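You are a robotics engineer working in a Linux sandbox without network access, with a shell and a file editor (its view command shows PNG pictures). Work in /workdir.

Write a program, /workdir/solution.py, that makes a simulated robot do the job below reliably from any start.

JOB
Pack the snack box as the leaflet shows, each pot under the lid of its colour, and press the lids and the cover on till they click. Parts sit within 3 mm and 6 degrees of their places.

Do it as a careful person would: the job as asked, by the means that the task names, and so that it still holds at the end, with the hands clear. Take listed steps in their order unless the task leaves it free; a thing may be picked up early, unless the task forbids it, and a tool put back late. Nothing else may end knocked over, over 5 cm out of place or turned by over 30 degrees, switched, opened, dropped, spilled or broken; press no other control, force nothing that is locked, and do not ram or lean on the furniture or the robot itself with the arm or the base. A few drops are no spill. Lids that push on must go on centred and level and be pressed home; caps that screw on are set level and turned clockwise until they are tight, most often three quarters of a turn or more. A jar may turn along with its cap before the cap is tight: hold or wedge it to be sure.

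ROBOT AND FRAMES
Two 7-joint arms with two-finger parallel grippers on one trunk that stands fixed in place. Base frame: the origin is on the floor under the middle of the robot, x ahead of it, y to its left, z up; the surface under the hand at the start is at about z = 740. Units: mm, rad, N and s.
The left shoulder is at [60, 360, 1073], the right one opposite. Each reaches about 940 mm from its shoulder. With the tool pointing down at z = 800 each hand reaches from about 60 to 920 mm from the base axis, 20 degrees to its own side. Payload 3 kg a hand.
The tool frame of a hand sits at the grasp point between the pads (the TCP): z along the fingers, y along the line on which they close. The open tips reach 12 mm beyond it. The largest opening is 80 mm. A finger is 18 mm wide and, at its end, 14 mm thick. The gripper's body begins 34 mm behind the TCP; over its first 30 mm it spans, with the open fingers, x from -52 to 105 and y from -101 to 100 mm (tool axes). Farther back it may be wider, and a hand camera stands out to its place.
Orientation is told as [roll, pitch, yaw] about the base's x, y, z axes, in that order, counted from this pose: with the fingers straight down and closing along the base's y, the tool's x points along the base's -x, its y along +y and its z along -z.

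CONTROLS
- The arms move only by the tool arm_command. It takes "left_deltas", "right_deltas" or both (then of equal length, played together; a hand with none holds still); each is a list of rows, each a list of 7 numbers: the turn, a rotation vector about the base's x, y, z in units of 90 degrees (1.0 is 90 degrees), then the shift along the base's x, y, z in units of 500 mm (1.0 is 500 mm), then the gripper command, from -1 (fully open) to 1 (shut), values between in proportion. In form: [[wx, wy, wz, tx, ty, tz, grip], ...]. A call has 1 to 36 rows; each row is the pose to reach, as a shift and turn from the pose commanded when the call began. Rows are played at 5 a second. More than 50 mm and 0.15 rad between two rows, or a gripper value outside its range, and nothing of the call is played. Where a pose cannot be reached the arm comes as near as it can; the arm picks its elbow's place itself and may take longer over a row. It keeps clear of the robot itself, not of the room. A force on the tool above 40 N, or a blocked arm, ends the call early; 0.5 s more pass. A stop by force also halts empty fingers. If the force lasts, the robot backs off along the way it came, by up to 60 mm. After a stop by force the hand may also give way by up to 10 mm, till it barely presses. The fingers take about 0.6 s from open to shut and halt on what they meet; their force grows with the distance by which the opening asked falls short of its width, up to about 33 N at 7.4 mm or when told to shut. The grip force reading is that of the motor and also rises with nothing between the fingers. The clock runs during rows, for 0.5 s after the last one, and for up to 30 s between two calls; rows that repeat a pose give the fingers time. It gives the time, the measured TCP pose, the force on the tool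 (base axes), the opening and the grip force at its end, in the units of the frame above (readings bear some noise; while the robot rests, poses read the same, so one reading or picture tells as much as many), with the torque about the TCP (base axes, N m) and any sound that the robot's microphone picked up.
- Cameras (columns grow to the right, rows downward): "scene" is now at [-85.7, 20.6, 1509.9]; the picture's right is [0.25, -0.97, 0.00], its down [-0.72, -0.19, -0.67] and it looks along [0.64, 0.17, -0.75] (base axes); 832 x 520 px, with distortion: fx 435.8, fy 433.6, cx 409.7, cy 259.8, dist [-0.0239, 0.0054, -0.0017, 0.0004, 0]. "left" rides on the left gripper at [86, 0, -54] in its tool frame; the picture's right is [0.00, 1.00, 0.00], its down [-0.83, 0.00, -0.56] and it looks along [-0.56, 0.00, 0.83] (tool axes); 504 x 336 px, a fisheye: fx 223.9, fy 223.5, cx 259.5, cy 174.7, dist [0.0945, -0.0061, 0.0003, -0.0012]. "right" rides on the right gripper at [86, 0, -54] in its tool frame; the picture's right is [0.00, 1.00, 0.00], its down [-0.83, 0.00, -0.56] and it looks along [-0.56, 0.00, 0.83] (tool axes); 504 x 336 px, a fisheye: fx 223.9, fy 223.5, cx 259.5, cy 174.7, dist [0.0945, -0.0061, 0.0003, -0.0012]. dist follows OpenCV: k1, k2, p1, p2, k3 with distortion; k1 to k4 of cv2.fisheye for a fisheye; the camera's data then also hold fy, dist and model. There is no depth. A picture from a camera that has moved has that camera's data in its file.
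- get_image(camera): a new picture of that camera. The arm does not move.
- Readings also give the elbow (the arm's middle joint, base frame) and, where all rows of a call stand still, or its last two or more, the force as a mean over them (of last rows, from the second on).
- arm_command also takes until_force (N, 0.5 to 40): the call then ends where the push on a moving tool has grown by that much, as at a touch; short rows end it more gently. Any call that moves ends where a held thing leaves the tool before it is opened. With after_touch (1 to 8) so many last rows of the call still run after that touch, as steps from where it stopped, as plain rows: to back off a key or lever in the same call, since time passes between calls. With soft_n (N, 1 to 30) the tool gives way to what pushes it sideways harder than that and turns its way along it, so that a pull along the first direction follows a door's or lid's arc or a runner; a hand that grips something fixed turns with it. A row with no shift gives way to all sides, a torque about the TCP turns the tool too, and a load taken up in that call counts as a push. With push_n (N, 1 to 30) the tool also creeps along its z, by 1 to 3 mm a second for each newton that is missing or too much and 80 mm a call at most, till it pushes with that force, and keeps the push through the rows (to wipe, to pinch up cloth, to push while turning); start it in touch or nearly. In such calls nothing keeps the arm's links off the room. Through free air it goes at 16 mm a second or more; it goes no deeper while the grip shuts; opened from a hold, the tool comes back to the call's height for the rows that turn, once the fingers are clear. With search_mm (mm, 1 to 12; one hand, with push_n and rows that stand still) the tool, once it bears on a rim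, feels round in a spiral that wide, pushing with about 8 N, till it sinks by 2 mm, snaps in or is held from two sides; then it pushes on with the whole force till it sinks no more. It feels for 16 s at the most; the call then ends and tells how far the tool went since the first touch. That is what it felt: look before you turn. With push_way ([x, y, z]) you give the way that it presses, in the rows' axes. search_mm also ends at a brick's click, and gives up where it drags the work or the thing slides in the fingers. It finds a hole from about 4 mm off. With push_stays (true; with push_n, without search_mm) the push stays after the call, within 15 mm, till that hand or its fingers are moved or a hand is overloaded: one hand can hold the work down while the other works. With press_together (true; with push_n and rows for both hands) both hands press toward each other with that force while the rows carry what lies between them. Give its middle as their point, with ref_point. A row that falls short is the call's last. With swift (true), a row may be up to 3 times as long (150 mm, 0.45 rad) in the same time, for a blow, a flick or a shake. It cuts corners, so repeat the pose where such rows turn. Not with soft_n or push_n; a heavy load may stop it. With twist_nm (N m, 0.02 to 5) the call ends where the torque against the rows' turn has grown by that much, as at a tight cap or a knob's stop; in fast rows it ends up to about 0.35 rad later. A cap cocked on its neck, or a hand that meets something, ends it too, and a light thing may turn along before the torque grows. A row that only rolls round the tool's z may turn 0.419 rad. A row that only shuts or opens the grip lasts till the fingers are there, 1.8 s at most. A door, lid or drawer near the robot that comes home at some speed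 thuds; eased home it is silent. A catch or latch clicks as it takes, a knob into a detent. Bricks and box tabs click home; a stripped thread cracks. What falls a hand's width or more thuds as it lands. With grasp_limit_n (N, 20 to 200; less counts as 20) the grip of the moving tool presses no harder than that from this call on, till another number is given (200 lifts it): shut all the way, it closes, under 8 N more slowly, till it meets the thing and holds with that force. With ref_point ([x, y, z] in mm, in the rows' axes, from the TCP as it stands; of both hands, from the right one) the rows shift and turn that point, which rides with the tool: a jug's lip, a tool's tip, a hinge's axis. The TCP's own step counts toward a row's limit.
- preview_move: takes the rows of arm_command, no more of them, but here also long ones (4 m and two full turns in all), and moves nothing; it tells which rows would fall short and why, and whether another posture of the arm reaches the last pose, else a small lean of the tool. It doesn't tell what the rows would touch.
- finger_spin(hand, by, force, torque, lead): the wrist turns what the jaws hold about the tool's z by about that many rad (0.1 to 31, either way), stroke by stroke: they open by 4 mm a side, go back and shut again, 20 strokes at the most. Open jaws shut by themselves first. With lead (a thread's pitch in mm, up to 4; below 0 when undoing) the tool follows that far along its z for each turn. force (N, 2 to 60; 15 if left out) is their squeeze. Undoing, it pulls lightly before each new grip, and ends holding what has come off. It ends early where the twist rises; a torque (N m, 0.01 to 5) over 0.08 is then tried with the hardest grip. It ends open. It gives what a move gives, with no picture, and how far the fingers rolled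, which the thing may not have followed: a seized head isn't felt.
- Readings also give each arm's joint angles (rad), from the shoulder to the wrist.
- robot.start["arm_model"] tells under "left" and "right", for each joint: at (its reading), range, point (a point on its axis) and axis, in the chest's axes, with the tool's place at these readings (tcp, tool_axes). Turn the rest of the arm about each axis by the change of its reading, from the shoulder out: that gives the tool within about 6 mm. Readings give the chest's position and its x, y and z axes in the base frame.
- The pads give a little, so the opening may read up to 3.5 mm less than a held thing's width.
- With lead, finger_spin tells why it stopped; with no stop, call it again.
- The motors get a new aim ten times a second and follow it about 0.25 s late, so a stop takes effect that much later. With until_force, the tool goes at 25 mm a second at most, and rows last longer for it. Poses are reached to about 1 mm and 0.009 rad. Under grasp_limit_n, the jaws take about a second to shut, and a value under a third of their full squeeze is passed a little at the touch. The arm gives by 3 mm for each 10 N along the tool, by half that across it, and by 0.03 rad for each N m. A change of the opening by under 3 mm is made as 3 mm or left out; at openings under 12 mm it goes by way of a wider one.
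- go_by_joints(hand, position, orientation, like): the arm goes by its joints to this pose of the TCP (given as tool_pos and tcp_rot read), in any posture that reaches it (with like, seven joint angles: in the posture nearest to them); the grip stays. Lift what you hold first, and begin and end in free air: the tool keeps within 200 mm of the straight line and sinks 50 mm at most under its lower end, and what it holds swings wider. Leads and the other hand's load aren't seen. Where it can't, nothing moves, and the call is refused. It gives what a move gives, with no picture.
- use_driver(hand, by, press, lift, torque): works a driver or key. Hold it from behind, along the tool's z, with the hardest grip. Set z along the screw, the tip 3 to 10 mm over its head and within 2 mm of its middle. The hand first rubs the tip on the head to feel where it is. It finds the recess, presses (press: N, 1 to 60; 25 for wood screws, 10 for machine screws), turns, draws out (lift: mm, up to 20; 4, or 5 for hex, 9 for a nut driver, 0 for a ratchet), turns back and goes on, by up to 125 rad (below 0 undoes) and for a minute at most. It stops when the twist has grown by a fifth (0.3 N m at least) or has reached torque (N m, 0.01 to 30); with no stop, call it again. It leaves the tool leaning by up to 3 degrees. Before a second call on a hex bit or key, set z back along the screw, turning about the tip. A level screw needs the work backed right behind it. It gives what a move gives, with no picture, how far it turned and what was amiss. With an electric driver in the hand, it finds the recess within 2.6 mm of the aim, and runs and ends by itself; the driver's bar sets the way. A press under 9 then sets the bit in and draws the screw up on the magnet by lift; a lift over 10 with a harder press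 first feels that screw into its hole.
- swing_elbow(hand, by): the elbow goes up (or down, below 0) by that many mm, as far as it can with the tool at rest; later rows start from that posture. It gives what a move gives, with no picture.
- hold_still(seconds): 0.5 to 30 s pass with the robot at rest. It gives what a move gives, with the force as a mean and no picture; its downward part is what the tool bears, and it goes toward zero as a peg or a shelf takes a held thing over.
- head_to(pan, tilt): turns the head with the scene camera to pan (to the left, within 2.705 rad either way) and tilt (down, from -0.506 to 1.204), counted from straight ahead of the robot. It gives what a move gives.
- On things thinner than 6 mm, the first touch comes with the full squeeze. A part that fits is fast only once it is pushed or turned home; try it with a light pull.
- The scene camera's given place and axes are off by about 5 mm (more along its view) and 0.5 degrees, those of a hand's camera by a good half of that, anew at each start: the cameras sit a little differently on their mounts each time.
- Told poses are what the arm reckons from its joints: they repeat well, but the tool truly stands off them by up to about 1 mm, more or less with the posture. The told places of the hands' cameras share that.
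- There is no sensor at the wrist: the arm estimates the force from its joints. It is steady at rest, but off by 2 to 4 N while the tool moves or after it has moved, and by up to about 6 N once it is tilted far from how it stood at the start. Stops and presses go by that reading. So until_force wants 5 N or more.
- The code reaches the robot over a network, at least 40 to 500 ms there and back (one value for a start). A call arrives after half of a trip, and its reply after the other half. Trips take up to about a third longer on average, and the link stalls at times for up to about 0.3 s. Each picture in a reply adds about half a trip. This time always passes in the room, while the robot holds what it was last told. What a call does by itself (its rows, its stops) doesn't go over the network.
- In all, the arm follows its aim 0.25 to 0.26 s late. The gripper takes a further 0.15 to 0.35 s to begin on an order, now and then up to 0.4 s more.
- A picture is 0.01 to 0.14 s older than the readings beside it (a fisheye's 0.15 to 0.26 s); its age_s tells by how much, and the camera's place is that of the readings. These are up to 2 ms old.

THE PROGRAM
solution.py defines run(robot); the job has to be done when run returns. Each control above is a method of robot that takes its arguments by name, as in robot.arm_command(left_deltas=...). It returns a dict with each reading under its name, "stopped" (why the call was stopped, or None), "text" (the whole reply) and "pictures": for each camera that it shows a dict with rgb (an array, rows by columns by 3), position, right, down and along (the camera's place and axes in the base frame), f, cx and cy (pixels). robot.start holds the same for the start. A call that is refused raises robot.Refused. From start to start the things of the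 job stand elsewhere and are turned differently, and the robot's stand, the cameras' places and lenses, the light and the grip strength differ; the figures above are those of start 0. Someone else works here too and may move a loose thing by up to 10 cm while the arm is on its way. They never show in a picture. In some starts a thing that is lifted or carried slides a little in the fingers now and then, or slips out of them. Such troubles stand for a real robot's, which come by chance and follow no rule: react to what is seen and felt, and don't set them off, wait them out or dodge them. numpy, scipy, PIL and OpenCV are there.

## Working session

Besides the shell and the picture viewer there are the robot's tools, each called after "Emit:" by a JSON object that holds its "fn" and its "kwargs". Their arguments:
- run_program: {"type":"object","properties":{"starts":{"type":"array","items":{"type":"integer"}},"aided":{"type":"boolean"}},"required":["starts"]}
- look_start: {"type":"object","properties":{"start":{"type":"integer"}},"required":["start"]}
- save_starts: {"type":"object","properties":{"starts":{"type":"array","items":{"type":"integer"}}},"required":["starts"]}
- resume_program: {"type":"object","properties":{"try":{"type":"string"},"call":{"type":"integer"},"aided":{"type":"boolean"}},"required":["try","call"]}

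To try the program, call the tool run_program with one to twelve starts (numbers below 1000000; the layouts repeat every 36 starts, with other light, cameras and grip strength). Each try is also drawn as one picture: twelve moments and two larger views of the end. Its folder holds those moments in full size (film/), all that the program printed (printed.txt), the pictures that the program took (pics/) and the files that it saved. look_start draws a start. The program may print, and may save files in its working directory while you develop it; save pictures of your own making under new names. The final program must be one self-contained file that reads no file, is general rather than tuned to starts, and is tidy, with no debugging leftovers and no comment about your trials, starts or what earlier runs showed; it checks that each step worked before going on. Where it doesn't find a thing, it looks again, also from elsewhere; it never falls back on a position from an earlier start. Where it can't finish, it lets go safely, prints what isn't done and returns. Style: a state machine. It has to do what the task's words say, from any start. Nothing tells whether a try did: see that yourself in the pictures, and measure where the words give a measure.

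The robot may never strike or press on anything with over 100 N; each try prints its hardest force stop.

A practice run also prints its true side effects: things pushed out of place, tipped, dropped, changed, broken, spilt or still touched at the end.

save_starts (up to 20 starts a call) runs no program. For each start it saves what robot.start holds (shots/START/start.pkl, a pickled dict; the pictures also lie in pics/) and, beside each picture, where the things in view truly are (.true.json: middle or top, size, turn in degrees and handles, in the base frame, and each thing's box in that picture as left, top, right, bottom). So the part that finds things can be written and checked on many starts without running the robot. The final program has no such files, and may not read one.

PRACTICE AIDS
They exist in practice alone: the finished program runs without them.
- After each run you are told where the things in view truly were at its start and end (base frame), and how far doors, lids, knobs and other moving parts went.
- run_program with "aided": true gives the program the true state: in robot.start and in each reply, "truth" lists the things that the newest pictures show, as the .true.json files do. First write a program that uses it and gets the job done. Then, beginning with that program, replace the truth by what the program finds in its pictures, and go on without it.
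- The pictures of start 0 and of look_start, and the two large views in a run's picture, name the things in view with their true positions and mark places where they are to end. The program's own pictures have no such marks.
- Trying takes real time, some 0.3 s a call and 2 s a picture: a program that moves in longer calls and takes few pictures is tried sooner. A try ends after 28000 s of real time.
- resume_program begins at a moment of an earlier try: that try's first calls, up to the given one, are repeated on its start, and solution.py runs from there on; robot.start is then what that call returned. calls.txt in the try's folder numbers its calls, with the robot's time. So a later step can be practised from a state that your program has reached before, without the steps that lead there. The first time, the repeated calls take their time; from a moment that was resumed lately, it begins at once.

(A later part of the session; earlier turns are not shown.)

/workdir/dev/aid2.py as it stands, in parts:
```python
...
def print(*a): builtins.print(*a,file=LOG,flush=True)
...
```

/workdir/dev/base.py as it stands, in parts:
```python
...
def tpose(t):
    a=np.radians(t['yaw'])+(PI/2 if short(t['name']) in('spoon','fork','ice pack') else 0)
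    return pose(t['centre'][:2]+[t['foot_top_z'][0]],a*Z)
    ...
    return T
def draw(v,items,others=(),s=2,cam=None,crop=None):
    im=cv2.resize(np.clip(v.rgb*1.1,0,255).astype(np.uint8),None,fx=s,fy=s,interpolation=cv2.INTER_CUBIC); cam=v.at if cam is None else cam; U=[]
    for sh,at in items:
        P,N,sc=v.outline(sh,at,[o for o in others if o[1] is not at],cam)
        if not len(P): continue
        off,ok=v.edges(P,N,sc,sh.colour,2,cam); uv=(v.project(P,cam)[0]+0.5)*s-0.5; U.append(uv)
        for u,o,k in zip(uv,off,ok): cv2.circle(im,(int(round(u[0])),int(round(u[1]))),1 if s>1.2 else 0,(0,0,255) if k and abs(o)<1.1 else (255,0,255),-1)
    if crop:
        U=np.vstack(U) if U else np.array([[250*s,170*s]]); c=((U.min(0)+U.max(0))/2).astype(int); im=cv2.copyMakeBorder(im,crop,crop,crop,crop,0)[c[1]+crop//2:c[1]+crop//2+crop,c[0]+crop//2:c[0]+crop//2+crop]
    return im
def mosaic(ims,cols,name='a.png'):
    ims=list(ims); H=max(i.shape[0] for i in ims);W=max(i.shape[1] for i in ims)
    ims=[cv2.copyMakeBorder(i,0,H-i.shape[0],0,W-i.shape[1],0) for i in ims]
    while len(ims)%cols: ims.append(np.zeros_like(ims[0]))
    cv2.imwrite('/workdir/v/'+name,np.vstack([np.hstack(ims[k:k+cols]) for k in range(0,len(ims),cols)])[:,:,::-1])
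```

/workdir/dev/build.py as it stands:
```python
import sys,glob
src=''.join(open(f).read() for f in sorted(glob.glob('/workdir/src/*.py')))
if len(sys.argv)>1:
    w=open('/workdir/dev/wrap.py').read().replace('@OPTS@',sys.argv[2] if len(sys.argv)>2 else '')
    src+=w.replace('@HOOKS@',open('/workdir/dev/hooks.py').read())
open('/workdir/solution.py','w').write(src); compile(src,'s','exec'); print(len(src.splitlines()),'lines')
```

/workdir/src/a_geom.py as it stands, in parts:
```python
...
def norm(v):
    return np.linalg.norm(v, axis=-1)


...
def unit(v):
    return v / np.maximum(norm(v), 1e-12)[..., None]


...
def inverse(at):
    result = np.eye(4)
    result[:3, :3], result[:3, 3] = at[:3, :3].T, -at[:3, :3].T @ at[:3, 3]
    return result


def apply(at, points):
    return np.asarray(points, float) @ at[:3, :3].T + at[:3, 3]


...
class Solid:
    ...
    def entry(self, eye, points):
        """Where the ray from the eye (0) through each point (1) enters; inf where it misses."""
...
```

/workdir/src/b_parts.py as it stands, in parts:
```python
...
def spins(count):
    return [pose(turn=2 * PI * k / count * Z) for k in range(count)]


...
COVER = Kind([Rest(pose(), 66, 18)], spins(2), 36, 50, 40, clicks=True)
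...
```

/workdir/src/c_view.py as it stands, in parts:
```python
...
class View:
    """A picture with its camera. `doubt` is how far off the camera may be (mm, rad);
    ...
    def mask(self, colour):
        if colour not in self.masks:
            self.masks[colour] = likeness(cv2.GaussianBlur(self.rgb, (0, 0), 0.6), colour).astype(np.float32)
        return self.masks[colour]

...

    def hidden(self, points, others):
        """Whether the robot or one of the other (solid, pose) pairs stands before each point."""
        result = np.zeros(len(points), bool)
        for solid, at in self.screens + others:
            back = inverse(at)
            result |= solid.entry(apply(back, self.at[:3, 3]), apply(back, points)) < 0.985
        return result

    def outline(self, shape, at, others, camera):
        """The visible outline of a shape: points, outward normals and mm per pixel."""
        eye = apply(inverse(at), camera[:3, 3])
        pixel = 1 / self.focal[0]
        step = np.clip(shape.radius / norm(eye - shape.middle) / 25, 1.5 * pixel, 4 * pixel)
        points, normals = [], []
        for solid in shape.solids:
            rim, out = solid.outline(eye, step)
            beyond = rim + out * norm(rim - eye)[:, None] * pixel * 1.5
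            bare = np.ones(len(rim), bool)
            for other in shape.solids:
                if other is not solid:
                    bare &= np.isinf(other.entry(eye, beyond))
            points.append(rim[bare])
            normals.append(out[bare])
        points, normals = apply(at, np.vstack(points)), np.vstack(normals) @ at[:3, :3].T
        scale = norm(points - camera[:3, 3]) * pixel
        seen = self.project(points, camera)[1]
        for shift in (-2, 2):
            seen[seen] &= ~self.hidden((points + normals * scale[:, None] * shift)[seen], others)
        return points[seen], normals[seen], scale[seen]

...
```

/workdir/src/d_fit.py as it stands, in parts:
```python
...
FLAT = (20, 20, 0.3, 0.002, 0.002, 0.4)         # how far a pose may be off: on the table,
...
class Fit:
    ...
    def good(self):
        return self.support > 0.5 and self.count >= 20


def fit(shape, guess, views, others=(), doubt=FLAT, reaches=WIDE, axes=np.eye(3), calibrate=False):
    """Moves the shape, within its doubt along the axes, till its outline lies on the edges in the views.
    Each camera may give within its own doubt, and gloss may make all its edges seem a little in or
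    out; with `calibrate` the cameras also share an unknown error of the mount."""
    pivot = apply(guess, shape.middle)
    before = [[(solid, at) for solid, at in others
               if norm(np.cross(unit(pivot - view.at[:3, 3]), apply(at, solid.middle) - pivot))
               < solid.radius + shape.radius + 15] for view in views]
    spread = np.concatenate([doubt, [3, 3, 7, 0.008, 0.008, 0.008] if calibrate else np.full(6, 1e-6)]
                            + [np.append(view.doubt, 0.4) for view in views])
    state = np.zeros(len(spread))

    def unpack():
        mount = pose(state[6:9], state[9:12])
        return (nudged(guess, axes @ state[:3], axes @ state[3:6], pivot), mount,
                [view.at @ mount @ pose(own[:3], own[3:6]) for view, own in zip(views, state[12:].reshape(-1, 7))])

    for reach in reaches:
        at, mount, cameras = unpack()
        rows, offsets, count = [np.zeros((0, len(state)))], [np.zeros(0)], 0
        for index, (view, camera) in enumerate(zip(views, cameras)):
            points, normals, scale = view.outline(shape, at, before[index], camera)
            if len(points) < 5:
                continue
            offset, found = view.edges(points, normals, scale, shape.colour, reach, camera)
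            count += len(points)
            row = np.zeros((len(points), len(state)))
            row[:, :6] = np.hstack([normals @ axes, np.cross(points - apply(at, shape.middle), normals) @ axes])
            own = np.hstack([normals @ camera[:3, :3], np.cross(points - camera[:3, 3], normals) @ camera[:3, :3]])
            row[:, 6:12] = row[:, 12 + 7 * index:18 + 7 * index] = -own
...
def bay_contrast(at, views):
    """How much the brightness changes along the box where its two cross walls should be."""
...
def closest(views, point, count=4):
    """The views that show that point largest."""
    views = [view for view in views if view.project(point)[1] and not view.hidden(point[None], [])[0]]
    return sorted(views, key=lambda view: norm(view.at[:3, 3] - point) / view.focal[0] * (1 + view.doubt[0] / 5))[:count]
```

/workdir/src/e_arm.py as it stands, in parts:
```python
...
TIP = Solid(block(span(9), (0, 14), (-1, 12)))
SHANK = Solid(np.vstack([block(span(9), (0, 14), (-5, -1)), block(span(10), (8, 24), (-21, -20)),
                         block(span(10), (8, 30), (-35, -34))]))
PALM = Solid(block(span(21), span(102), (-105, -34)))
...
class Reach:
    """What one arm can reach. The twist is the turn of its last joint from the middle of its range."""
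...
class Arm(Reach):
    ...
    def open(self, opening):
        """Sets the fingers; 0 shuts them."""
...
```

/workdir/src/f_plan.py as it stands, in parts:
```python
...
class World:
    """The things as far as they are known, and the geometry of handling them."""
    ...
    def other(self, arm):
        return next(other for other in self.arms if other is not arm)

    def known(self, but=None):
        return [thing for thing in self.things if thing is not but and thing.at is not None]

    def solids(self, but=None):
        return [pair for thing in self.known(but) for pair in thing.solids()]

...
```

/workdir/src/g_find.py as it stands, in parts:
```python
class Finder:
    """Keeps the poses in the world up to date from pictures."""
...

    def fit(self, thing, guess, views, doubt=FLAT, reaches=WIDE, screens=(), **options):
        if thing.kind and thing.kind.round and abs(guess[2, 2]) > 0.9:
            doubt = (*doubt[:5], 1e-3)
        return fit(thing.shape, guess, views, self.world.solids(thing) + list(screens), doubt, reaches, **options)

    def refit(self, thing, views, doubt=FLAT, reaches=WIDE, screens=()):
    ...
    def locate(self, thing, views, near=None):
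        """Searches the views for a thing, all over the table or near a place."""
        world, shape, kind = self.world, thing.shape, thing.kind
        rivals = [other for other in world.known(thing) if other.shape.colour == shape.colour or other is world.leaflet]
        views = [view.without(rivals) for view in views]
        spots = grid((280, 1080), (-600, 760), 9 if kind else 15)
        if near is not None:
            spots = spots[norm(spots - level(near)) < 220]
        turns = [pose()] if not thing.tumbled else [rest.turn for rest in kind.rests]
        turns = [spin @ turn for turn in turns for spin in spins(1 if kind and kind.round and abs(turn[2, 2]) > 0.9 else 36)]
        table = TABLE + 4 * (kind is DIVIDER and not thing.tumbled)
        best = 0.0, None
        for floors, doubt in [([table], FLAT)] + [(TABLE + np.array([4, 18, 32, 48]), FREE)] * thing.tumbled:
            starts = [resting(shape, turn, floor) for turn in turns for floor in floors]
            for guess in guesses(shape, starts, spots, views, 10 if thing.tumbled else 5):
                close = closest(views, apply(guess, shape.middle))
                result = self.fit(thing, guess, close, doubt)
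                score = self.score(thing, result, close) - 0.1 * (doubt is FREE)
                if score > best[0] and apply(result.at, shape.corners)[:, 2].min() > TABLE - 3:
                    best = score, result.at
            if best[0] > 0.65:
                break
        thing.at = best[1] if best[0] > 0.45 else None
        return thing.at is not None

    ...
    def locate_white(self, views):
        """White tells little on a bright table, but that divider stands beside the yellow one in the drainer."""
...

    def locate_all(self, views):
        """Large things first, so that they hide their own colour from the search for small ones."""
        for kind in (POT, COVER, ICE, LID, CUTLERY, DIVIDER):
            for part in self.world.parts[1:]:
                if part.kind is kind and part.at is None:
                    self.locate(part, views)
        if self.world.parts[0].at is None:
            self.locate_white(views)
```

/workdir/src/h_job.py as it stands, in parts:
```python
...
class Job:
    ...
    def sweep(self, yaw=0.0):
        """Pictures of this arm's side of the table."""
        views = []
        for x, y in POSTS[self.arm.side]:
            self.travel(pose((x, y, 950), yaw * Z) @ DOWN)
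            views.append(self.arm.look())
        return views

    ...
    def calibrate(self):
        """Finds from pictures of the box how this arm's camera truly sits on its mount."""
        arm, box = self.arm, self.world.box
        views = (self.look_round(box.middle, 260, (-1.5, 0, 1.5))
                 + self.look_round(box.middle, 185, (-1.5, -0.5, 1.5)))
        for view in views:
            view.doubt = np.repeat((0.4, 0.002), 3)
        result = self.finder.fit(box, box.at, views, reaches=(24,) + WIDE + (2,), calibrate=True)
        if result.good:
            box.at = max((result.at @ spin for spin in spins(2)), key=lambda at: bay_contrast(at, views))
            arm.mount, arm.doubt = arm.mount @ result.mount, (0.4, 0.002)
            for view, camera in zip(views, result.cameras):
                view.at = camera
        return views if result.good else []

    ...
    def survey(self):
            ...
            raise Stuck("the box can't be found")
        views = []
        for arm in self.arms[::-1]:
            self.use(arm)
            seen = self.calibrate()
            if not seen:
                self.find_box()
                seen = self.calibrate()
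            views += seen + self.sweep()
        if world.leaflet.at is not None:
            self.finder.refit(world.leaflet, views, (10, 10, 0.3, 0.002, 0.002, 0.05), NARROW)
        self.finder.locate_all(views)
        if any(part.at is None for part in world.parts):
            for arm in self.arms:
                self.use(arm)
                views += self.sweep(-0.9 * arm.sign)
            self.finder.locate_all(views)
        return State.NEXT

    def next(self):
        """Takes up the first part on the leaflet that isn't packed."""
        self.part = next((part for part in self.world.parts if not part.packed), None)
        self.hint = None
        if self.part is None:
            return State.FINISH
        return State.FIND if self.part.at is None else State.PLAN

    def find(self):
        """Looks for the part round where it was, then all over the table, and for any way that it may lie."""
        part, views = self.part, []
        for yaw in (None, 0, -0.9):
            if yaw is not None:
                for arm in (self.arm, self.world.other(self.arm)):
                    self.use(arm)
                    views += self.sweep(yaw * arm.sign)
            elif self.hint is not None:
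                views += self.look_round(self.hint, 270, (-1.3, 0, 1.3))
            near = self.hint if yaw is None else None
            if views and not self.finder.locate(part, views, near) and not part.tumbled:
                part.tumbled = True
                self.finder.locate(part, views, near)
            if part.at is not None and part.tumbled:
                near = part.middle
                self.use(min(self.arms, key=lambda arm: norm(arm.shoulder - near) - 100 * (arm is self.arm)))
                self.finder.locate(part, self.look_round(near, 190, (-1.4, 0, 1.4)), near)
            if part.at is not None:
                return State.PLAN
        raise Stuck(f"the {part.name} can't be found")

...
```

```bash
cd /workdir; grep -v "^    #" runs/011_start2/log.txt | cut -c1-170 | head -70; grep -v "^    #" runs/011_start6/log.txt | cut -c1-170 | head -30
```

```text
SURVEY white divider left #0 t0
   locate box True  [0.89 0.89 0.89 0.89 0.90] err [0.3 -0.6 -0.0] yaw 0.2 tilt 0/0 0s
   fit box v[3, 4, 5, 6, 7, 8] s0.96 n1131 moved [-0.3 0.9 -0.0] err [-0.0 0.3 -0.0] yaw 0.1 tilt 0/0 mount [-0.7 0.2 -3.2][0.0062 0.0009 -0.0019]
   fit box v[13, 14, 15, 16, 17, 18] s0.96 n1029 moved [0.1 -0.2 -0.0] err [0.0 0.1 -0.0] yaw 0.6 tilt 0/0 mount [5.0 0.3 -0.9][-0.0071 0.0043 -0.0025]
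   fit leaflet v[3, 4, 5, 6, 7, 8, 9, 10, 11, 12, 13, 14, 15, 16, 17, 18, 19, 20, 21, 22] s0.78 n616 moved [5.3 -3.1 0.4] err [-23.7 -2.7 0.4] yaw -89.9 tilt 0/0 
   locate red pot True  [0.88 0.84 0.33 0.78] err [0.3 0.5 -0.1] tilt 0/0 1s
   locate green pot True  [0.82 0.82 0.83 0.81] err [0.7 0.9 -0.1] tilt 0/0 0s
   locate yellow pot True  [0.90 0.90 0.88 0.27] err [0.5 0.3 -0.1] tilt 0/0 0s
   locate purple pot True  [0.90 0.85 0.89 0.70] err [0.5 0.3 -0.1] tilt 0/0 0s
   locate cover True  [0.86 0.86 0.88 0.88 0.86] err [-0.6 -0.1 0.1] yaw -0.2 tilt 0/0 1s
   locate ice pack True  [0.94 0.93 0.94 0.93 0.94] err [0.1 0.2 0.1] yaw 0.3 tilt 0/0 1s
   locate red lid True  [0.95 0.94 0.92 0.92] err [0.4 -0.1 0.0] tilt 0/0 0s
   locate green lid True  [0.96 0.96 0.96 0.08] err [0.6 1.0 0.0] tilt 0/0 0s
   locate yellow lid True  [0.92 0.93 0.92 0.94] err [0.3 1.2 -0.1] tilt 0/0 0s
   locate purple lid True  [0.73 0.65] err [0.5 0.3 -0.0] tilt 0/0 0s
   locate spoon True  [0.64 0.91 0.91 0.51 0.90] err [0.8 -0.1 -0.0] yaw 0.4 tilt 0/0 1s
   locate fork True  [0.73 0.56 0.65 0.41 0.42] err [0.3 -0.6 -0.0] yaw 0.1 tilt 0/0 1s
   locate yellow divider True  [0.84 0.84 0.86 0.84 0.85] err [0.5 -0.2 0.1] yaw -0.2 tilt 0/0 1s
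   fit white divider v[11, 15, 21, 5] s0.00 n184 moved [0.0 0.0 0.0] err [85.9 -20.1 0.1] yaw -0.2 tilt 0/0 
   fit white divider v[6, 15, 21, 5] s0.74 n247 moved [-0.9 0.6 -0.1] err [0.3 0.4 -0.0] yaw -0.2 tilt 0/0 
NEXT white divider left #44 t96
PLAN white divider left #44 t96
  pick PACK left c2 lean0 slack110 open18 [-0.0 0.0 26.5]
APPROACH white divider left #44 t96
   fit white divider v[23] s0.32 n65 moved [-5.3 -0.6 0.0] err [-5.0 -0.3 -0.0] yaw 3.6 tilt 0/0 
FIND white divider left #46 t108
   locate white divider False  [0.00 0.00 0.00 0.10 0.05]  0s
   locate white divider False tumbled [0.00 0.00 0.00 0.00 0.00 0.00 0.00 0.00 0.00 0.00 0.32 0.25 0.33 0.28 0.30 0.06 0.31 0.34 0.13 0.28]  3s
   locate white divider False tumbled [0.00 0.00 0.00 0.00 0.00 0.00 0.00 0.00 0.00 0.00 0.42 0.48 0.44 0.47 0.44 0.44 0.46 0.39 0.41 0.42]  11s
   locate white divider False tumbled [0.00 0.00 0.00 0.00 0.00 0.00 0.00 0.00 0.00 0.00 0.44 0.45 0.44 0.39 0.45 0.45 0.40 0.37 0.45 0.35]  17s
FINISH white divider left #86 t201
real 173 cpu 41
SURVEY white divider left #0 t0
   locate box True  [0.91 0.93 0.92 0.93 0.93] err [1.0 -1.1 -0.0] yaw 179.9 tilt 0/0 0s
   fit box v[3, 4, 5, 6, 7, 8] s0.96 n1038 moved [-1.2 0.9 0.0] err [-0.2 -0.2 -0.0] yaw -180.0 tilt 0/0 mount [2.6 -0.4 -2.0][-0.0036 0.0008 0.0045]
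   fit box v[13, 14, 15, 16, 17, 18] s0.91 n998 moved [0.1 0.1 0.0] err [-0.1 -0.1 0.0] yaw -0.3 tilt 0/0 mount [-1.7 -2.8 -0.3][-0.0048 0.0053 0.0010]
   fit leaflet v[3, 4, 5, 6, 7, 8, 9, 10, 11, 12, 13, 14, 15, 16, 17, 18, 19, 20, 21, 22] s0.76 n659 moved [0.8 -6.5 0.5]  
   locate red pot True  [0.88 0.89 0.31 0.82] err [-1.2 0.3 -0.0] tilt 0/0 0s
   locate green pot True  [0.74 0.81 0.23 0.83] err [-0.7 0.3 -0.1] tilt 0/0 0s
   locate yellow pot True  [0.91 0.91 0.21 0.90] err [-1.2 -0.1 0.1] tilt 0/0 0s
   locate purple pot True  [0.81 0.81 0.81 0.18] err [-0.5 -0.5 0.0] tilt 0/0 1s
   locate cover True  [0.79 0.78 0.85 0.87 0.43] err [0.4 -0.5 0.1] yaw -0.3 tilt 0/0 1s
   locate ice pack True  [0.90 0.91 0.90 0.92 0.91] err [-0.6 -0.0 0.0] yaw -0.4 tilt 0/0 1s
   locate red lid True  [0.95 0.95 0.96 0.95] err [0.1 -0.7 0.1] tilt 0/0 0s
   locate green lid True  [0.96 0.96 0.95 0.96] err [-0.5 0.0 0.1] tilt 0/0 0s
   locate yellow lid True  [0.96 0.96 0.96 0.94] err [0.1 -0.2 0.0] tilt 0/0 0s
   locate purple lid True  [0.94 0.94 0.94 0.93] err [-0.2 -0.3 0.2] tilt 0/0 0s
   locate spoon True  [0.88 0.56 0.39 0.77 0.41] err [0.8 -1.2 0.0] yaw -0.2 tilt 0/0 1s
   locate fork True  [0.67 0.40 0.20 0.43 0.28] err [0.1 -0.7 0.0] yaw -0.3 tilt 0/0 2s
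   locate yellow divider True  [0.77 0.75 0.56 0.50 0.56] err [0.8 0.6 0.1] yaw 0.4 tilt 0/0 1s
   fit white divider v[11, 5, 15, 21] s0.00 n252 moved [0.0 0.0 0.0] err [87.1 8.6 0.1] yaw 0.4 tilt 0/0 
   fit white divider v[6, 16, 5, 11] s0.49 n260 moved [-1.1 0.3 0.0] err [-0.7 0.8 0.1] yaw 0.4 tilt 0/0 
NEXT white divider left #44 t89
PLAN white divider left #44 t89
  pick PACK left c2 lean0 slack104 open18 [-0.0 0.0 26.5]
APPROACH white divider left #44 t89
   fit white divider v[23] s0.81 n79 moved [0.6 -1.8 -0.0] err [-0.0 -1.0 0.0] yaw 0.1 tilt 0/0 
GRASP white divider left #46 t102
   fit white divider v[24] s0.47 n128 moved [0.2 -0.1 -0.0] err [0.2 -1.1 0.0] yaw 0.0 tilt 0/0 
FIND white divider left #50 t109
   locate white divider False  [0.04 0.08 0.02 0.01 0.06]  0s
   locate white divider False tumbled [0.04 0.03 0.03 0.07 0.01 0.01 0.01 0.11 0.00 0.00 0.15 0.14 0.18 0.14 0.12 0.11 0.16 0.13 0.14 0.13]  3s
```

```bash
cd /workdir/dev; cat >> base.py <<'E'
def load(run):
    V,F=pickle.load(open(glob.glob(f'/workdir/runs/{run}*/log.pkl')[0] if '_' not in run else f'/workdir/runs/{run}/log.pkl','rb')); out=[]
    for k,(p,mount,doubt,gains,scr,T) in enumerate(V):
        v=View(p,mount,doubt,gains,list(zip([TIP,SHANK,TIP,SHANK,PALM],scr))); v.index=k; v.T=T; out.append(v)
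    return out,F
_W=[]
def world():
    if not _W: _W.append(World([Reach('left'),Reach('right')]))
    return _W[0]
def setup(f):
    W=world()
    for t in W.things: t.at=f[7][t.name]
    return W,next(t for t in W.things if t.name==f[0])
def showfit(V,f,k=0,s=2,crop=None):
    W,t=setup(f); return draw(V[f[1][k]],[(t.shape,f[3])],W.solids(t),s,f[5][k],crop)
E
cat > /tmp/q.py <<'E'
exec(open('base.py').read())
ims=[]
for run,idx in (('011_start2',[23]),('011_start6',[23,24])):
    V,F=load(run)
    for f in F:
        if f[0]=='white divider' and len(f[1])==1 and f[1][0] in idx:
            ims.append(showfit(V,f,s=1.5)[:,190:570]); ims.append(cv2.resize((V[f[1][0]].mask('white')*255).astype(np.uint8),None,fx=1.5,fy=1.5)[:,190:570,None].repeat(3,2))
mosaic(ims[::2]+ims[1::2],3)
E
python3 /tmp/q.py
```

```text
(no output)
```

View /workdir/v/a.png

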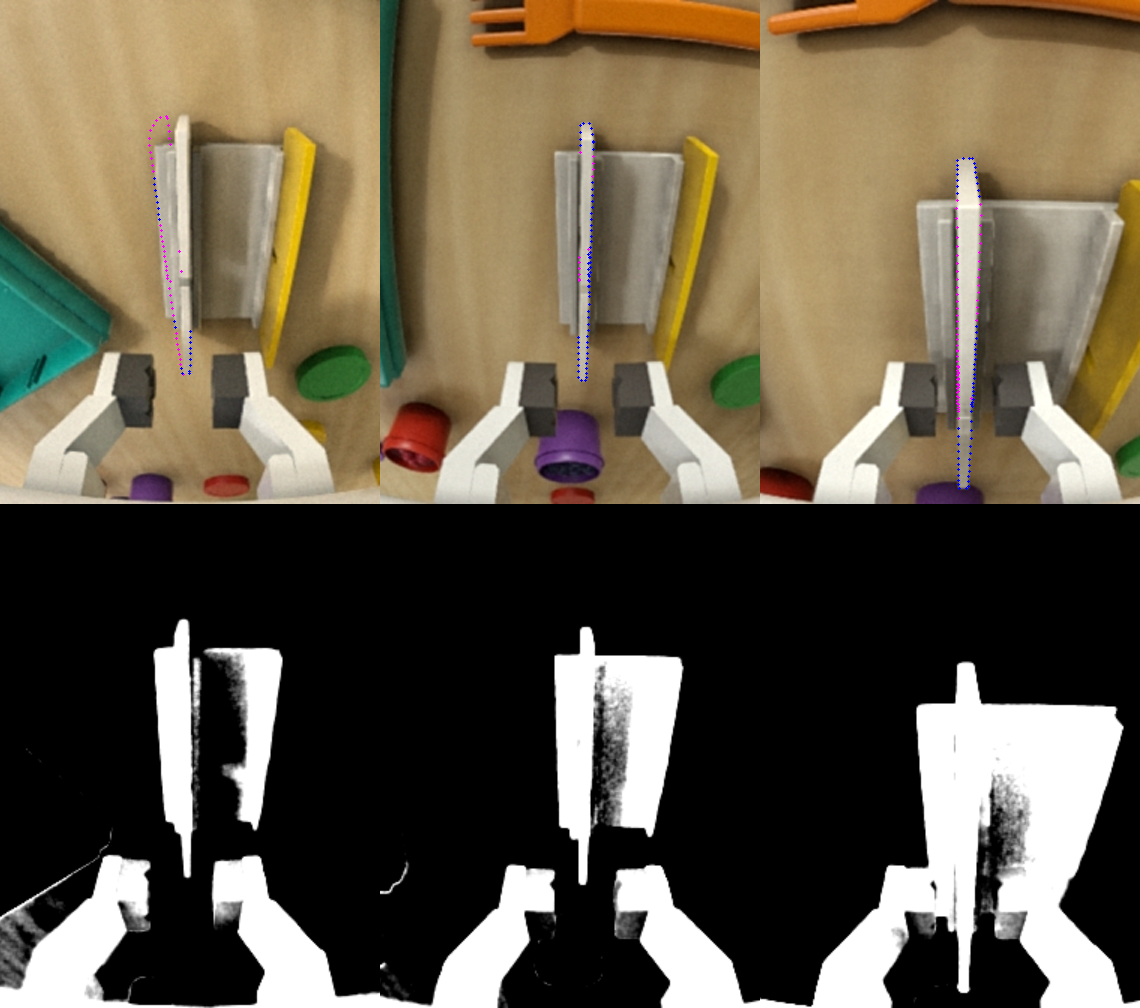

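```bash
cd /workdir; python3 - <<'E'
s=open('src/c_view.py').read()
a=s.index('    def hidden(self'); b=s.index('    def outline(self')
s=s[:a]+'''    def hidden(self, points, others, depth=0.985):
        """Whether one of the (solid, pose) pairs is on the ray to each point, within that share of its length."""
        result = np.zeros(len(points), bool)
        for solid, at in others:
            back = inverse(at)
            result |= solid.entry(apply(back, self.at[:3, 3]), apply(back, points)) < depth
        return result

    def in_line(self, others, point, radius):
        """Those of the (solid, pose) pairs that lie near the ray to a point."""
        ray = unit(point - self.at[:3, 3])
        return [(solid, at) for solid, at in others
                if norm(np.cross(ray, apply(at, solid.middle) - point)) < solid.radius + radius]

'''+s[b:]
s=s.replace('''    def outline(self, shape, at, others, camera):
        """The visible outline of a shape: points, outward normals and mm per pixel."""''','''    def outline(self, shape, at, others, peers, camera):
        """The outline of a shape where neither the robot nor the others hide it and no peers, which have
        its own colour, are behind it: points, outward normals and mm per pixel."""''')
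s=s.replace('''            seen[seen] &= ~self.hidden((points + normals * scale[:, None] * shift)[seen], others)
''','''            seen[seen] &= ~self.hidden((points + normals * scale[:, None] * shift)[seen], self.screens + others)
        seen[seen] &= ~self.hidden((points + normals * scale[:, None] * 3)[seen], peers, np.inf)
''')
open('src/c_view.py','w').write(s)
s=open('src/d_fit.py').read()
a=s.index('    before = [['); b=s.index('    spread = ')
s=s[:a]+'''    near = [[view.in_line(pairs, pivot, shape.radius + 15) for pairs in (others, peers)] for view in views]
'''+s[b:]
s=s.replace("before[index]","*near[index]").replace("others=(), doubt=FLAT","others, peers, doubt=FLAT")
s=s.replace("view.hidden(point[None], [])","view.hidden(point[None], view.screens)")
open('src/d_fit.py','w').write(s)
s=open('src/g_find.py').read()
s=s.replace('''        return fit(thing.shape, guess, views, self.world.solids(thing) + list(screens), doubt, reaches, **options)
''','''        peers = [(solid, peer.at) for peer in self.peers(thing) for solid in peer.shape.solids]
        return fit(thing.shape, guess, views, self.world.solids(thing) + list(screens), peers, doubt, reaches, **options)
''')
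s=s.replace('''    def fit(self, thing''','''    def peers(self, thing):
        return [other for other in self.world.known(thing) if other.shape.colour == thing.shape.colour]

    def fit(self, thing''')
s=s.replace('''        rivals = [other for other in world.known(thing) if other.shape.colour == shape.colour or other is world.leaflet]
''','''        rivals = self.peers(thing) + [other for other in world.known(thing) if other is world.leaflet
                                      or other.kind is COVER and shape.colour == "white"]
''')
s=s.replace('''    def locate_all(self''','''    def search(self, part, views, near):
        """Finds a lost part, upright or any other way up."""
        white, yellow = self.world.parts[:2]
        if part is white and not white.tumbled and self.locate(yellow, views, near):
            self.locate_white(views)
        if part.at is None and not self.locate(part, views, near) and not part.tumbled:
            part.tumbled = True
            part.tumbled = self.locate(part, views, near)

    def locate_all(self''')
open('src/g_find.py','w').write(s)
s=open('src/h_job.py').read()
s=s.replace('''            near = self.hint if yaw is None else None
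            if views and not self.finder.locate(part, views, near) and not part.tumbled:
                part.tumbled = True
                self.finder.locate(part, views, near)
''','''            self.finder.search(part, views, self.hint if yaw is None else None)
''')
s=s.replace('''            box.at = max((result.at @ spin for spin in spins(2)), key=lambda at: bay_contrast(at, views))
''','''            box.at = result.at
''')
s=s.replace('''            views += seen + self.sweep()
''','''            views += seen + self.sweep()
        world.box.at = max((world.box.at @ spin for spin in spins(2)), key=lambda at: bay_contrast(at, views))
''')
open('src/h_job.py','w').write(s)
s=open('dev/base.py').read()
s=s.replace("def draw(v,items,others=(),s=2,cam=None,crop=None):","def draw(v,items,others=(),s=2,cam=None,crop=None,peers=()):").replace("if o[1] is not at],cam)","if o[1] is not at],list(peers),cam)")
s=s.replace("W.solids(t),s,f[5][k],crop)","W.solids(t),s,f[5][k],crop,[(so,p.at) for p in Finder(W).peers(t) for so in p.shape.solids])")
open('dev/base.py','w').write(s)
E
cd dev; cat > /tmp/q.py <<'E'
exec(open('base.py').read())
for run in ('011_start2','011_start6'):
    V,F=load(run)
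    for f in F:
        if f[0]=='white divider' and not f[6]:
            W,t=setup(f); r=Finder(W).fit(t,f[2],[V[k] for k in f[1]]); print(f[1],'%.2f'%r.support,r.count,(r.at-tpose(V[-1].T['white divider']))[:3,3].round(1))
        if f[0]=='box' and not f[6]:
            for k,c in zip(f[1],f[5]): V[k].at=c
    b=tpose(V[-1].T['box'])
    for s in spins(2): print([round(float(bay_contrast(b@s,[v])),1) for v in V[3:23]])
E
python3 /tmp/q.py
```

```text
[11, 15, 21, 5] 0.00 175 [ 85.9 -20.1   0.1]
[6, 15, 21, 5] 0.89 112 [ 1.  -0.5  0. ]
[23] 1.00 29 [-0.5 -0.8 -0. ]
[3.8, 3.9, 6.2, 7.7, 4.0, 4.8, 0.0, 0.0, 0.0, 3.6, 3.6, 3.3, 5.6, 6.3, 5.3, 3.9, 0.0, 0.0, 0.0, 3.3]
[0.3, 0.3, 0.4, 0.5, 0.4, 0.4, 0.2, 0.0, 0.0, 0.2, 0.2, 0.3, 0.6, 0.7, 0.3, 0.3, 0.0, 0.0, 0.0, 0.2]
[11, 5, 15, 21] 0.00 235 [87.1  8.6  0.1]
[6, 16, 5, 11] 0.98 117 [-0.6  0.5  0.1]
[23] 1.00 29 [-0.1 -0.9  0. ]
[24] 1.00 38 [ 0.2 -1.   0. ]
[3.9, 5.1, 5.9, 6.3, 5.0, 4.3, 2.8, 0.0, 0.0, 4.4, 5.5, 3.4, 5.3, 6.3, 4.2, 5.6, 0.0, 0.0, 0.0, 3.5]
[0.4, 0.2, 0.2, 0.3, 0.3, 0.5, 0.0, 0.0, 0.0, 0.2, 0.3, 0.4, 0.6, 0.7, 0.7, 0.3, 0.0, 0.0, 0.0, 0.4]
```

```bash
cd /workdir; sed -i 's/self.count >= 20/self.count >= 15/' src/d_fit.py; python3 dev/build.py dev
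```

```text
1737 lines
```

Emit:
{"fn": "run_program", "kwargs": {"starts": [2,6], "aided": true}}

```text
start 2: the program ran to its end; ended at 341 s after 186 calls; force stops 0; side effects: none; picture: runs/012_start2/film.png
truly, at the start (base frame, mm): teal snack box middle [489.0, 33.0, 757.0], turned -154.0 degrees; white divider middle [680.0, 67.0, 759.0], turned -103.0 degrees; yellow divider middle [723.0, 57.0, 759.0], turned -103.0 degrees; ice pack middle [782.0, 398.0, 763.0], turned -171.0 degrees; green toddler spoon middle [772.0, 176.0, 746.0], turned 64.0 degrees; orange toddler fork middle [713.0, 436.0, 746.0], turned 4.0 degrees; red snack pot middle [474.0, -235.0, 762.0], turned 170.0 degrees; green snack pot middle [643.0, -384.0, 762.0], turned -165.0 degrees; yellow snack pot middle [843.0, -284.0, 762.0], turned 42.0 degrees; purple snack pot middle [558.0, -238.0, 762.0], turned 5.0 degrees; red pot lid middle [641.0, -267.0, 745.0], turned -153.0 degrees; green pot lid middle [756.0, -64.0, 745.0], turned -140.0 degrees; yellow pot lid middle [726.0, -160.0, 745.0], turned -154.0 degrees; purple pot lid middle [490.0, -327.0, 745.0], turned -45.0 degrees; snack box cover middle [534.0, 300.0, 776.0], turned -135.0 degrees; small drainer middle [701.0, 62.0, 746.0], turned -103.0 degrees
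truly, at the end (base frame, mm): teal snack box middle [490.0, 33.0, 757.0], turned -153.0 degrees; white divider middle [533.0, 55.0, 759.0], turned -153.0 degrees; yellow divider middle [575.0, -71.0, 755.0], turned 45.0 degrees; ice pack middle [782.0, 398.0, 763.0], turned -171.0 degrees; green toddler spoon middle [772.0, 176.0, 746.0], turned 64.0 degrees; orange toddler fork middle [713.0, 436.0, 746.0], turned 4.0 degrees; red snack pot middle [474.0, -235.0, 762.0], turned 170.0 degrees; green snack pot middle [643.0, -384.0, 762.0], turned -165.0 degrees; yellow snack pot middle [843.0, -284.0, 762.0], turned 42.0 degrees; purple snack pot middle [558.0, -238.0, 762.0], turned 5.0 degrees; red pot lid middle [641.0, -267.0, 745.0], turned -153.0 degrees; green pot lid middle [756.0, -64.0, 745.0], turned -140.0 degrees; yellow pot lid middle [726.0, -160.0, 745.0], turned -154.0 degrees; purple pot lid middle [490.0, -327.0, 745.0], turned -45.0 degrees; snack box cover middle [534.0, 300.0, 776.0], turned -135.0 degrees
Giving up: the yellow divider doesn't go in
Not done: yellow divider, ice pack, spoon, fork, red pot, green pot, yellow pot, purple pot, red lid, green lid, yellow lid, purple lid, cover

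start 6: the program ran to its end; ended at 301 s after 177 calls; force stops 0; side effects: none; picture: runs/012_start6/film.png
truly, at the start (base frame, mm): teal snack box middle [488.0, 22.0, 757.0], turned -98.0 degrees; white divider middle [654.0, 3.0, 759.0], turned -85.0 degrees; yellow divider middle [697.0, 7.0, 759.0], turned -85.0 degrees; ice pack middle [727.0, 232.0, 763.0], turned 100.0 degrees; green toddler spoon middle [667.0, 330.0, 746.0], turned -23.0 degrees; orange toddler fork middle [657.0, 109.0, 746.0], turned 95.0 degrees; red snack pot middle [535.0, -181.0, 762.0], turned -155.0 degrees; green snack pot middle [356.0, -253.0, 762.0], turned 1.0 degrees; yellow snack pot middle [571.0, -322.0, 762.0], turned -166.0 degrees; purple snack pot middle [661.0, -168.0, 762.0], turned -31.0 degrees; red pot lid middle [680.0, -355.0, 745.0], turned 103.0 degrees; green pot lid middle [789.0, -100.0, 745.0], turned 147.0 degrees; yellow pot lid middle [824.0, -298.0, 745.0], turned -40.0 degrees; purple pot lid middle [437.0, -273.0, 745.0], turned -94.0 degrees; snack box cover middle [480.0, 326.0, 776.0], turned -43.0 degrees; small drainer middle [676.0, 5.0, 746.0], turned -85.0 degrees
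truly, at the end (base frame, mm): teal snack box middle [486.0, 23.0, 757.0], turned -98.0 degrees; white divider middle [493.0, 72.0, 759.0], turned -98.0 degrees; yellow divider middle [400.0, 176.0, 755.0], turned -90.0 degrees; ice pack middle [727.0, 232.0, 763.0], turned 100.0 degrees; green toddler spoon middle [667.0, 330.0, 746.0], turned -23.0 degrees; orange toddler fork middle [657.0, 109.0, 746.0], turned 95.0 degrees; red snack pot middle [535.0, -181.0, 762.0], turned -155.0 degrees; green snack pot middle [356.0, -253.0, 762.0], turned 1.0 degrees; yellow snack pot middle [571.0, -322.0, 762.0], turned -166.0 degrees; purple snack pot middle [661.0, -168.0, 762.0], turned -31.0 degrees; red pot lid middle [680.0, -355.0, 745.0], turned 103.0 degrees; green pot lid middle [789.0, -100.0, 745.0], turned 147.0 degrees; yellow pot lid middle [824.0, -298.0, 745.0], turned -40.0 degrees; purple pot lid middle [437.0, -273.0, 745.0], turned -94.0 degrees; snack box cover middle [480.0, 326.0, 776.0], turned -43.0 degrees
Giving up: the yellow divider doesn't go in
Not done: yellow divider, ice pack, spoon, fork, red pot, green pot, yellow pot, purple pot, red lid, green lid, yellow lid, purple lid, cover
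```

```bash
cd /workdir; sed -n '/^GRASP white/,$p' runs/012_start2/log.txt | cut -c1-175 | head -85
```

```text
GRASP white divider left #46 t107
    #47 l 3 d [0.1 -1.3 -10.0] -> [680.2 65.9 820.9] F [-0.9 -0.8 1.9] w 18.2  {"left joints allow a turn about the tool's z of": [2.793, -3.84]}
    #48 l 13 d [-0.4 0.5 -50.4] -> [680.2 66.2 769.9] F [0.3 -0.1 2.8] w 18.2  {"left joints allow a turn about the tool's z of": [2.618, -3.84]}
   fit white divider v[24] s0.94 n34 moved [0.4 -0.2 0.0] err [0.3 -0.7 0.0] yaw 0.0 tilt 0/0 
    #50 l 3 d [0.1 0.1 0.6] -> [680.2 66.2 770.0] F [0.3 -0.2 3.0] w 18.2  {"left joints allow a turn about the tool's z of": [2.618, -3.84]}
    #51 l 3 d [0.1 0.1 0.5] -> [680.0 66.8 771.1] F [0.5 -1.1 2.6] w 18.2  {"left joints allow a turn about the tool's z of": [2.793, -3.84]}
    #52 l 3 d [0.3 -0.5 -0.6] -> [680.2 65.7 770.2] F [-1.4 0.1 1.1] w 18.2  {"left joints allow a turn about the tool's z of": [2.618, -3.84]}
    #53 l 3 d [0.1 0.6 0.3] -> [680.3 66.7 770.4] F [-0.3 0.1 2.2] w 18.2  {"left joints allow a turn about the tool's z of": [2.618, -3.84]}
    #54 l 4 d [0.0 0.0 0.0] -> [680.3 66.7 770.3] F [-0.7 0.0 2.4] w 3.8  {"left joints allow a turn about the tool's z of": [2.618, -3.84]}
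    #55 l 4 d [0.0 0.0 0.0] -> [680.3 66.7 770.3] F [-0.5 0.2 2.3] w 3.8  {"left joints allow a turn about the tool's z of": [2.618, -3.84]}
    #56 l 6 d [0.0 0.0 20.0] -> [680.2 67.0 791.1] F [0.6 0.0 2.4] w 3.8  {"left joints allow a turn about the tool's z of": [2.793, -3.84]}
CARRY white divider left #56 t124
    #57 l 13 d [-146.8 -11.8 24.3] -> [533.5 55.0 814.8] F [-0.1 0.5 1.7] w 3.8  {"left joints allow a turn about the tool's z of": [2.269, -4.887]}
INSERT white divider left #57 t128
   fit white divider v[25] s0.97 n91 moved [-0.0 0.0 0.2] err [0.3 -0.2 1.0] yaw 0.2 tilt 0/0 
   fit white divider v[25] s1.00 n90 moved [-0.6 -0.2 -0.4] err [-0.3 -0.5 0.7] yaw 0.2 tilt 0/0 
   fit box v[25] s0.91 n169 moved [0.1 -0.8 0.2] err [0.3 -0.6 0.2] yaw 0.5 tilt 0/0 
    #59 l 3 d [0.0 -0.5 -5.5] -> [533.5 55.0 809.6] F [0.7 -0.2 2.0] w 3.8  {"left joints allow a turn about the tool's z of": [2.269, -4.887]}
    #60 l 3 d [0.0 -0.5 -0.3] -> [533.6 53.9 809.5] F [0.7 0.2 1.4] w 3.8  {"left joints allow a turn about the tool's z of": [2.269, -4.887]}
    #61 l 3 d [-0.1 0.6 -0.2] -> [533.7 53.9 809.5] F [0.6 0.2 1.4] w 3.8  {"left joints allow a turn about the tool's z of": [2.269, -4.887]}
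    #62 l 3 d [-0.2 0.6 -0.2] -> [533.7 54.9 809.3] F [0.6 -0.2 2.3] w 3.8  {"left joints allow a turn about the tool's z of": [2.269, -4.887]}
    #63 l 21 d [-0.2 -0.4 -46.0] -> [533.5 54.9 791.0] F [-2.0 0.3 2.4] w 3.8 STOP stopped in row 9 (left hand): the force on the tool changed by as much as was asked; the c {
    #64 l 5 d [0.0 0.0 24.3] -> [533.2 55.1 815.3] F [0.6 -0.5 1.3] w 3.8  {"left joints allow a turn about the tool's z of": [2.269, -4.887]}
   fit white divider v[26] s0.95 n91 moved [-0.0 0.0 -0.1] err [0.0 -0.4 1.0] yaw -0.3 tilt 0/0 
   fit white divider v[26] s1.00 n89 moved [-0.6 -0.3 -0.2] err [-0.7 -0.7 0.8] yaw -0.3 tilt 0/0 
   fit box v[26] s0.93 n167 moved [0.1 -0.2 0.2] err [0.5 -0.9 0.3] yaw 0.5 tilt 0/0 
    #66 l 3 d [0.5 -0.9 -5.7] -> [533.3 54.0 809.5] F [-1.0 0.8 2.0] w 3.8  {"left joints allow a turn about the tool's z of": [2.269, -4.887]}
    #67 l 3 d [0.4 0.2 0.1] -> [534.4 54.0 809.4] F [-0.3 -0.7 0.8] w 3.8  {"left joints allow a turn about the tool's z of": [2.269, -4.887]}
    #68 l 3 d [-0.7 0.2 0.2] -> [533.9 54.2 809.9] F [-1.3 0.7 2.7] w 3.8  {"left joints allow a turn about the tool's z of": [2.269, -4.887]}
    #69 l 3 d [-0.2 0.0 -0.3] -> [533.9 54.2 809.9] F [-1.3 0.8 2.7] w 3.8  {"left joints allow a turn about the tool's z of": [2.269, -4.887]}
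    #70 l 21 d [-0.2 0.0 -46.3] -> [533.6 54.3 770.2] F [-1.2 1.2 2.4] w 3.8 STOP stopped in row 19 (left hand): the force on the tool changed by as much as was asked; the  {"
    #71 l 4 d [0.0 0.0 0.0] -> [533.6 54.3 770.2] F [-1.1 1.0 2.0] w 11.5  {"left joints allow a turn about the tool's z of": [2.269, -4.887]}
    #72 l 7 d [0.0 0.0 40.0] -> [532.9 54.3 810.5] F [-1.3 -0.6 2.5] w 11.5  {"left joints allow a turn about the tool's z of": [2.269, -4.887]}
CHECK white divider left #72 t154
    #73 l 5 d [0.0 0.0 23.8] -> [532.6 54.3 833.7] F [0.6 1.2 0.9] w 11.5  {"left joints allow a turn about the tool's z of": [2.269, -4.887]}
    #75 l 15 d [0.0 0.0 0.6] -> [532.7 54.6 834.9] F [0.6 -1.4 2.7] w 11.5  {"left joints allow a turn about the tool's z of": [3.491, -3.491]}
   fit box v[27, 28] s0.93 n416 moved [0.3 -0.4 0.1] err [-0.2 -1.3 0.5] yaw 0.5 tilt 0/0 
   fit white divider v[27, 28] s0.95 n220 moved [0.5 0.0 1.2] err [-0.0 -0.1 1.5] yaw 0.7 tilt 0/0 
  RESULT white divider True misfit 0.37 seen [-0.4 -0.2 1.0] true [0.2 0.4 0.0] yaw 0 tilt 0
NEXT white divider left #76 t160
PLAN yellow divider left #76 t160
  pick PACK left c2 lean0 slack67 open26 [-0.0 0.0 26.5]
APPROACH yellow divider left #76 t160
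    #77 l 9 d [190.8 2.3 -4.3] -> [723.7 56.9 829.8] F [-0.9 -1.1 2.6] w 25.5  {"left joints allow a turn about the tool's z of": [2.618, -3.84]}
   fit yellow divider v[29] s1.00 n83 moved [-0.1 -0.6 -0.0] err [0.5 -0.8 0.1] yaw 0.1 tilt 0/0 
GRASP yellow divider left #78 t164
    #79 l 3 d [-0.3 -0.7 -9.2] -> [723.7 56.0 821.4] F [-0.8 -0.2 0.6] w 25.5  {"left joints allow a turn about the tool's z of": [2.618, -3.84]}
    #80 l 13 d [-0.3 0.2 -50.8] -> [723.2 56.2 770.2] F [-2.6 -0.1 2.8] w 25.5  {"left joints allow a turn about the tool's z of": [2.618, -3.84]}
   fit yellow divider v[30] s0.92 n83 moved [0.0 -0.6 -0.0] err [0.5 -1.3 0.0] yaw -0.1 tilt 0/0 
    #82 l 3 d [0.3 -0.5 0.3] -> [723.6 55.5 770.5] F [-2.1 -0.3 3.1] w 25.5  {"left joints allow a turn about the tool's z of": [2.618, -3.84]}
    #83 l 4 d [0.0 0.0 0.0] -> [723.6 55.5 770.5] F [-2.0 -0.6 3.3] w 3.8  {"left joints allow a turn about the tool's z of": [2.618, -3.84]}
    #84 l 4 d [0.0 0.0 0.0] -> [723.6 55.5 770.5] F [-1.9 -0.4 3.2] w 3.8  {"left joints allow a turn about the tool's z of": [2.618, -3.84]}
    #85 l 6 d [0.0 0.0 20.0] -> [723.3 55.3 790.7] F [-1.4 -1.0 0.5] w 3.8  {"left joints allow a turn about the tool's z of": [2.618, -3.84]}
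CARRY yellow divider left #85 t177
    #86 l 14 d [-189.2 -1.6 25.2] -> [534.4 54.3 815.8] F [-1.9 -0.9 2.2] w 3.8  {"left joints allow a turn about the tool's z of": [3.84, -3.316]}
INSERT yellow divider left #86 t180
   fit yellow divider v[31] s0.89 n82 moved [-0.0 -0.0 -0.5] err [0.6 -0.3 0.1] yaw -0.4 tilt 0/0 
   fit yellow divider v[31] s0.86 n78 moved [0.3 -1.0 -2.0] err [0.9 -1.3 -1.9] yaw -0.4 tilt 0/0 
   fit box v[31] s0.98 n182 moved [0.1 0.9 0.1] err [-0.1 -0.4 0.6] yaw 0.5 tilt 0/0 
   fit white divider v[31] s0.92 n103 moved [0.1 0.3 -0.0] err [0.2 1.1 1.6] yaw 0.7 tilt 0/0 
    #88 l 3 d [-0.0 0.6 -5.3] -> [534.2 54.1 810.7] F [-1.2 -0.2 2.5] w 3.8  {"left joints allow a turn about the tool's z of": [3.84, -3.316]}
    #89 l 3 d [0.2 0.8 -0.2] -> [534.2 55.6 810.6] F [-0.9 -0.4 2.3] w 3.8  {"left joints allow a turn about the tool's z of": [3.84, -3.316]}
    #90 l 3 d [0.2 -0.7 -0.1] -> [534.3 54.7 810.6] F [-0.3 -0.1 2.2] w 3.8  {"left joints allow a turn about the tool's z of": [3.84, -3.316]}
    #91 l 3 d [0.1 0.2 -0.1] -> [535.2 54.8 810.5] F [-1.2 -0.8 1.2] w 3.8  {"left joints allow a turn about the tool's z of": [3.84, -3.316]}
    #92 l 21 d [-0.8 0.1 -46.0] -> [535.6 54.6 800.6] F [-0.1 -2.1 3.5] w 3.8 STOP stopped in row 6 (left hand): the force on the tool changed by as much as was asked; the c {
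    #93 l 4 d [0.0 0.0 15.9] -> [535.0 55.2 816.1] F [-1.2 -1.0 1.3] w 3.8  {"left joints allow a turn about the tool's z of": [3.84, -3.316]}
   fit yellow divider v[32] s0.80 n82 moved [-0.0 -0.0 -0.2] err [0.5 -0.3 0.1] yaw 0.3 tilt 0/0 
   fit yellow divider v[32] s0.85 n82 moved [0.3 -0.9 -0.8] err [0.7 -1.0 -0.7] yaw 0.3 tilt 1/0 
   fit box v[32] s0.97 n180 moved [0.2 0.2 0.3] err [0.0 -0.2 0.9] yaw 0.6 tilt 0/0 
   fit white divider v[32] s0.91 n100 moved [0.1 0.3 -0.0] err [0.4 1.6 1.9] yaw 0.6 tilt 0/0 
    #95 l 3 d [-0.5 0.2 -5.0] -> [534.0 55.0 811.6] F [-0.4 -0.4 2.2] w 3.8  {"left joints allow a turn about the tool's z of": [3.84, -3.316]}
    #96 l 3 d [0.5 0.4 -0.5] -> [535.1 55.0 810.6] F [-0.4 0.4 2.4] w 3.8  {"left joints allow a turn about the tool's z of": [3.84, -3.316]}
    #97 l 3 d [-0.6 0.4 0.5] -> [534.0 55.9 811.6] F [-2.1 0.4 2.1] w 3.8  {"left joints allow a turn about the tool's z of": [3.84, -3.316]}
    #98 l 3 d [0.5 -0.5 -0.5] -> [534.9 55.6 811.1] F [-1.4 0.0 1.0] w 3.8  {"left joints allow a turn about the tool's z of": [3.84, -3.316]}
    #99 l 21 d [-0.4 -0.2 -46.0] -> [535.1 55.1 800.4] F [-0.7 -0.3 1.9] w 3.8 STOP stopped in row 6 (left hand): the force on the tool changed by as much as was asked; the c 
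    #100 l 4 d [0.0 0.0 16.7] -> [534.8 55.3 816.7] F [-0.9 -2.2 2.1] w 3.8  {"left joints allow a turn about the tool's z of": [3.84, -3.316]}
   fit yellow divider v[33] s0.89 n82 moved [-0.0 -0.0 0.3] err [0.3 -0.1 -0.0] yaw 0.4 tilt 0/0 
   fit yellow divider v[33] s0.90 n83 moved [0.3 -0.9 -0.8] err [0.6 -0.8 -0.9] yaw 0.5 tilt 1/0 
   fit box v[33] s0.98 n180 moved [-0.1 -0.1 -0.1] err [-0.1 -0.3 0.8] yaw 0.6 tilt 0/0 
   fit white divider v[33] s0.89 n100 moved [0.1 -0.1 -0.0] err [0.4 1.4 1.9] yaw 0.6 tilt 0/0 
    #102 l 3 d [0.1 -0.8 -6.0] -> [535.1 55.4 811.1] F [-0.7 -1.1 2.2] w 3.8  {"left joints allow a turn about the tool's z of": [3.84, -3.316]}
    #103 l 3 d [-0.2 -0.9 -0.4] -> [534.1 54.3 811.0] F [-0.3 -1.3 2.8] w 3.8  {"left joints allow a turn about the tool's z of": [3.84, -3.316]}
    #104 l 3 d [0.8 0.2 -0.3] -> [535.0 54.1 809.9] F [-1.6 -0.8 1.6] w 3.8  {"left joints allow a turn about the tool's z of": [3.84, -3.316]}
    #105 l 3 d [-0.1 0.4 0.8] -> [535.0 54.1 810.9] F [-2.7 -2.6 2.7] w 3.8  {"left joints allow a turn about the tool's z of": [3.84, -3.316]}
    #106 l 21 d [-0.1 0.4 -46.2] -> [535.6 54.1 800.4] F [-0.8 -1.2 2.7] w 3.8 STOP stopped in row 7 (left hand): the force on the tool changed by as much as was asked; the c 
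```

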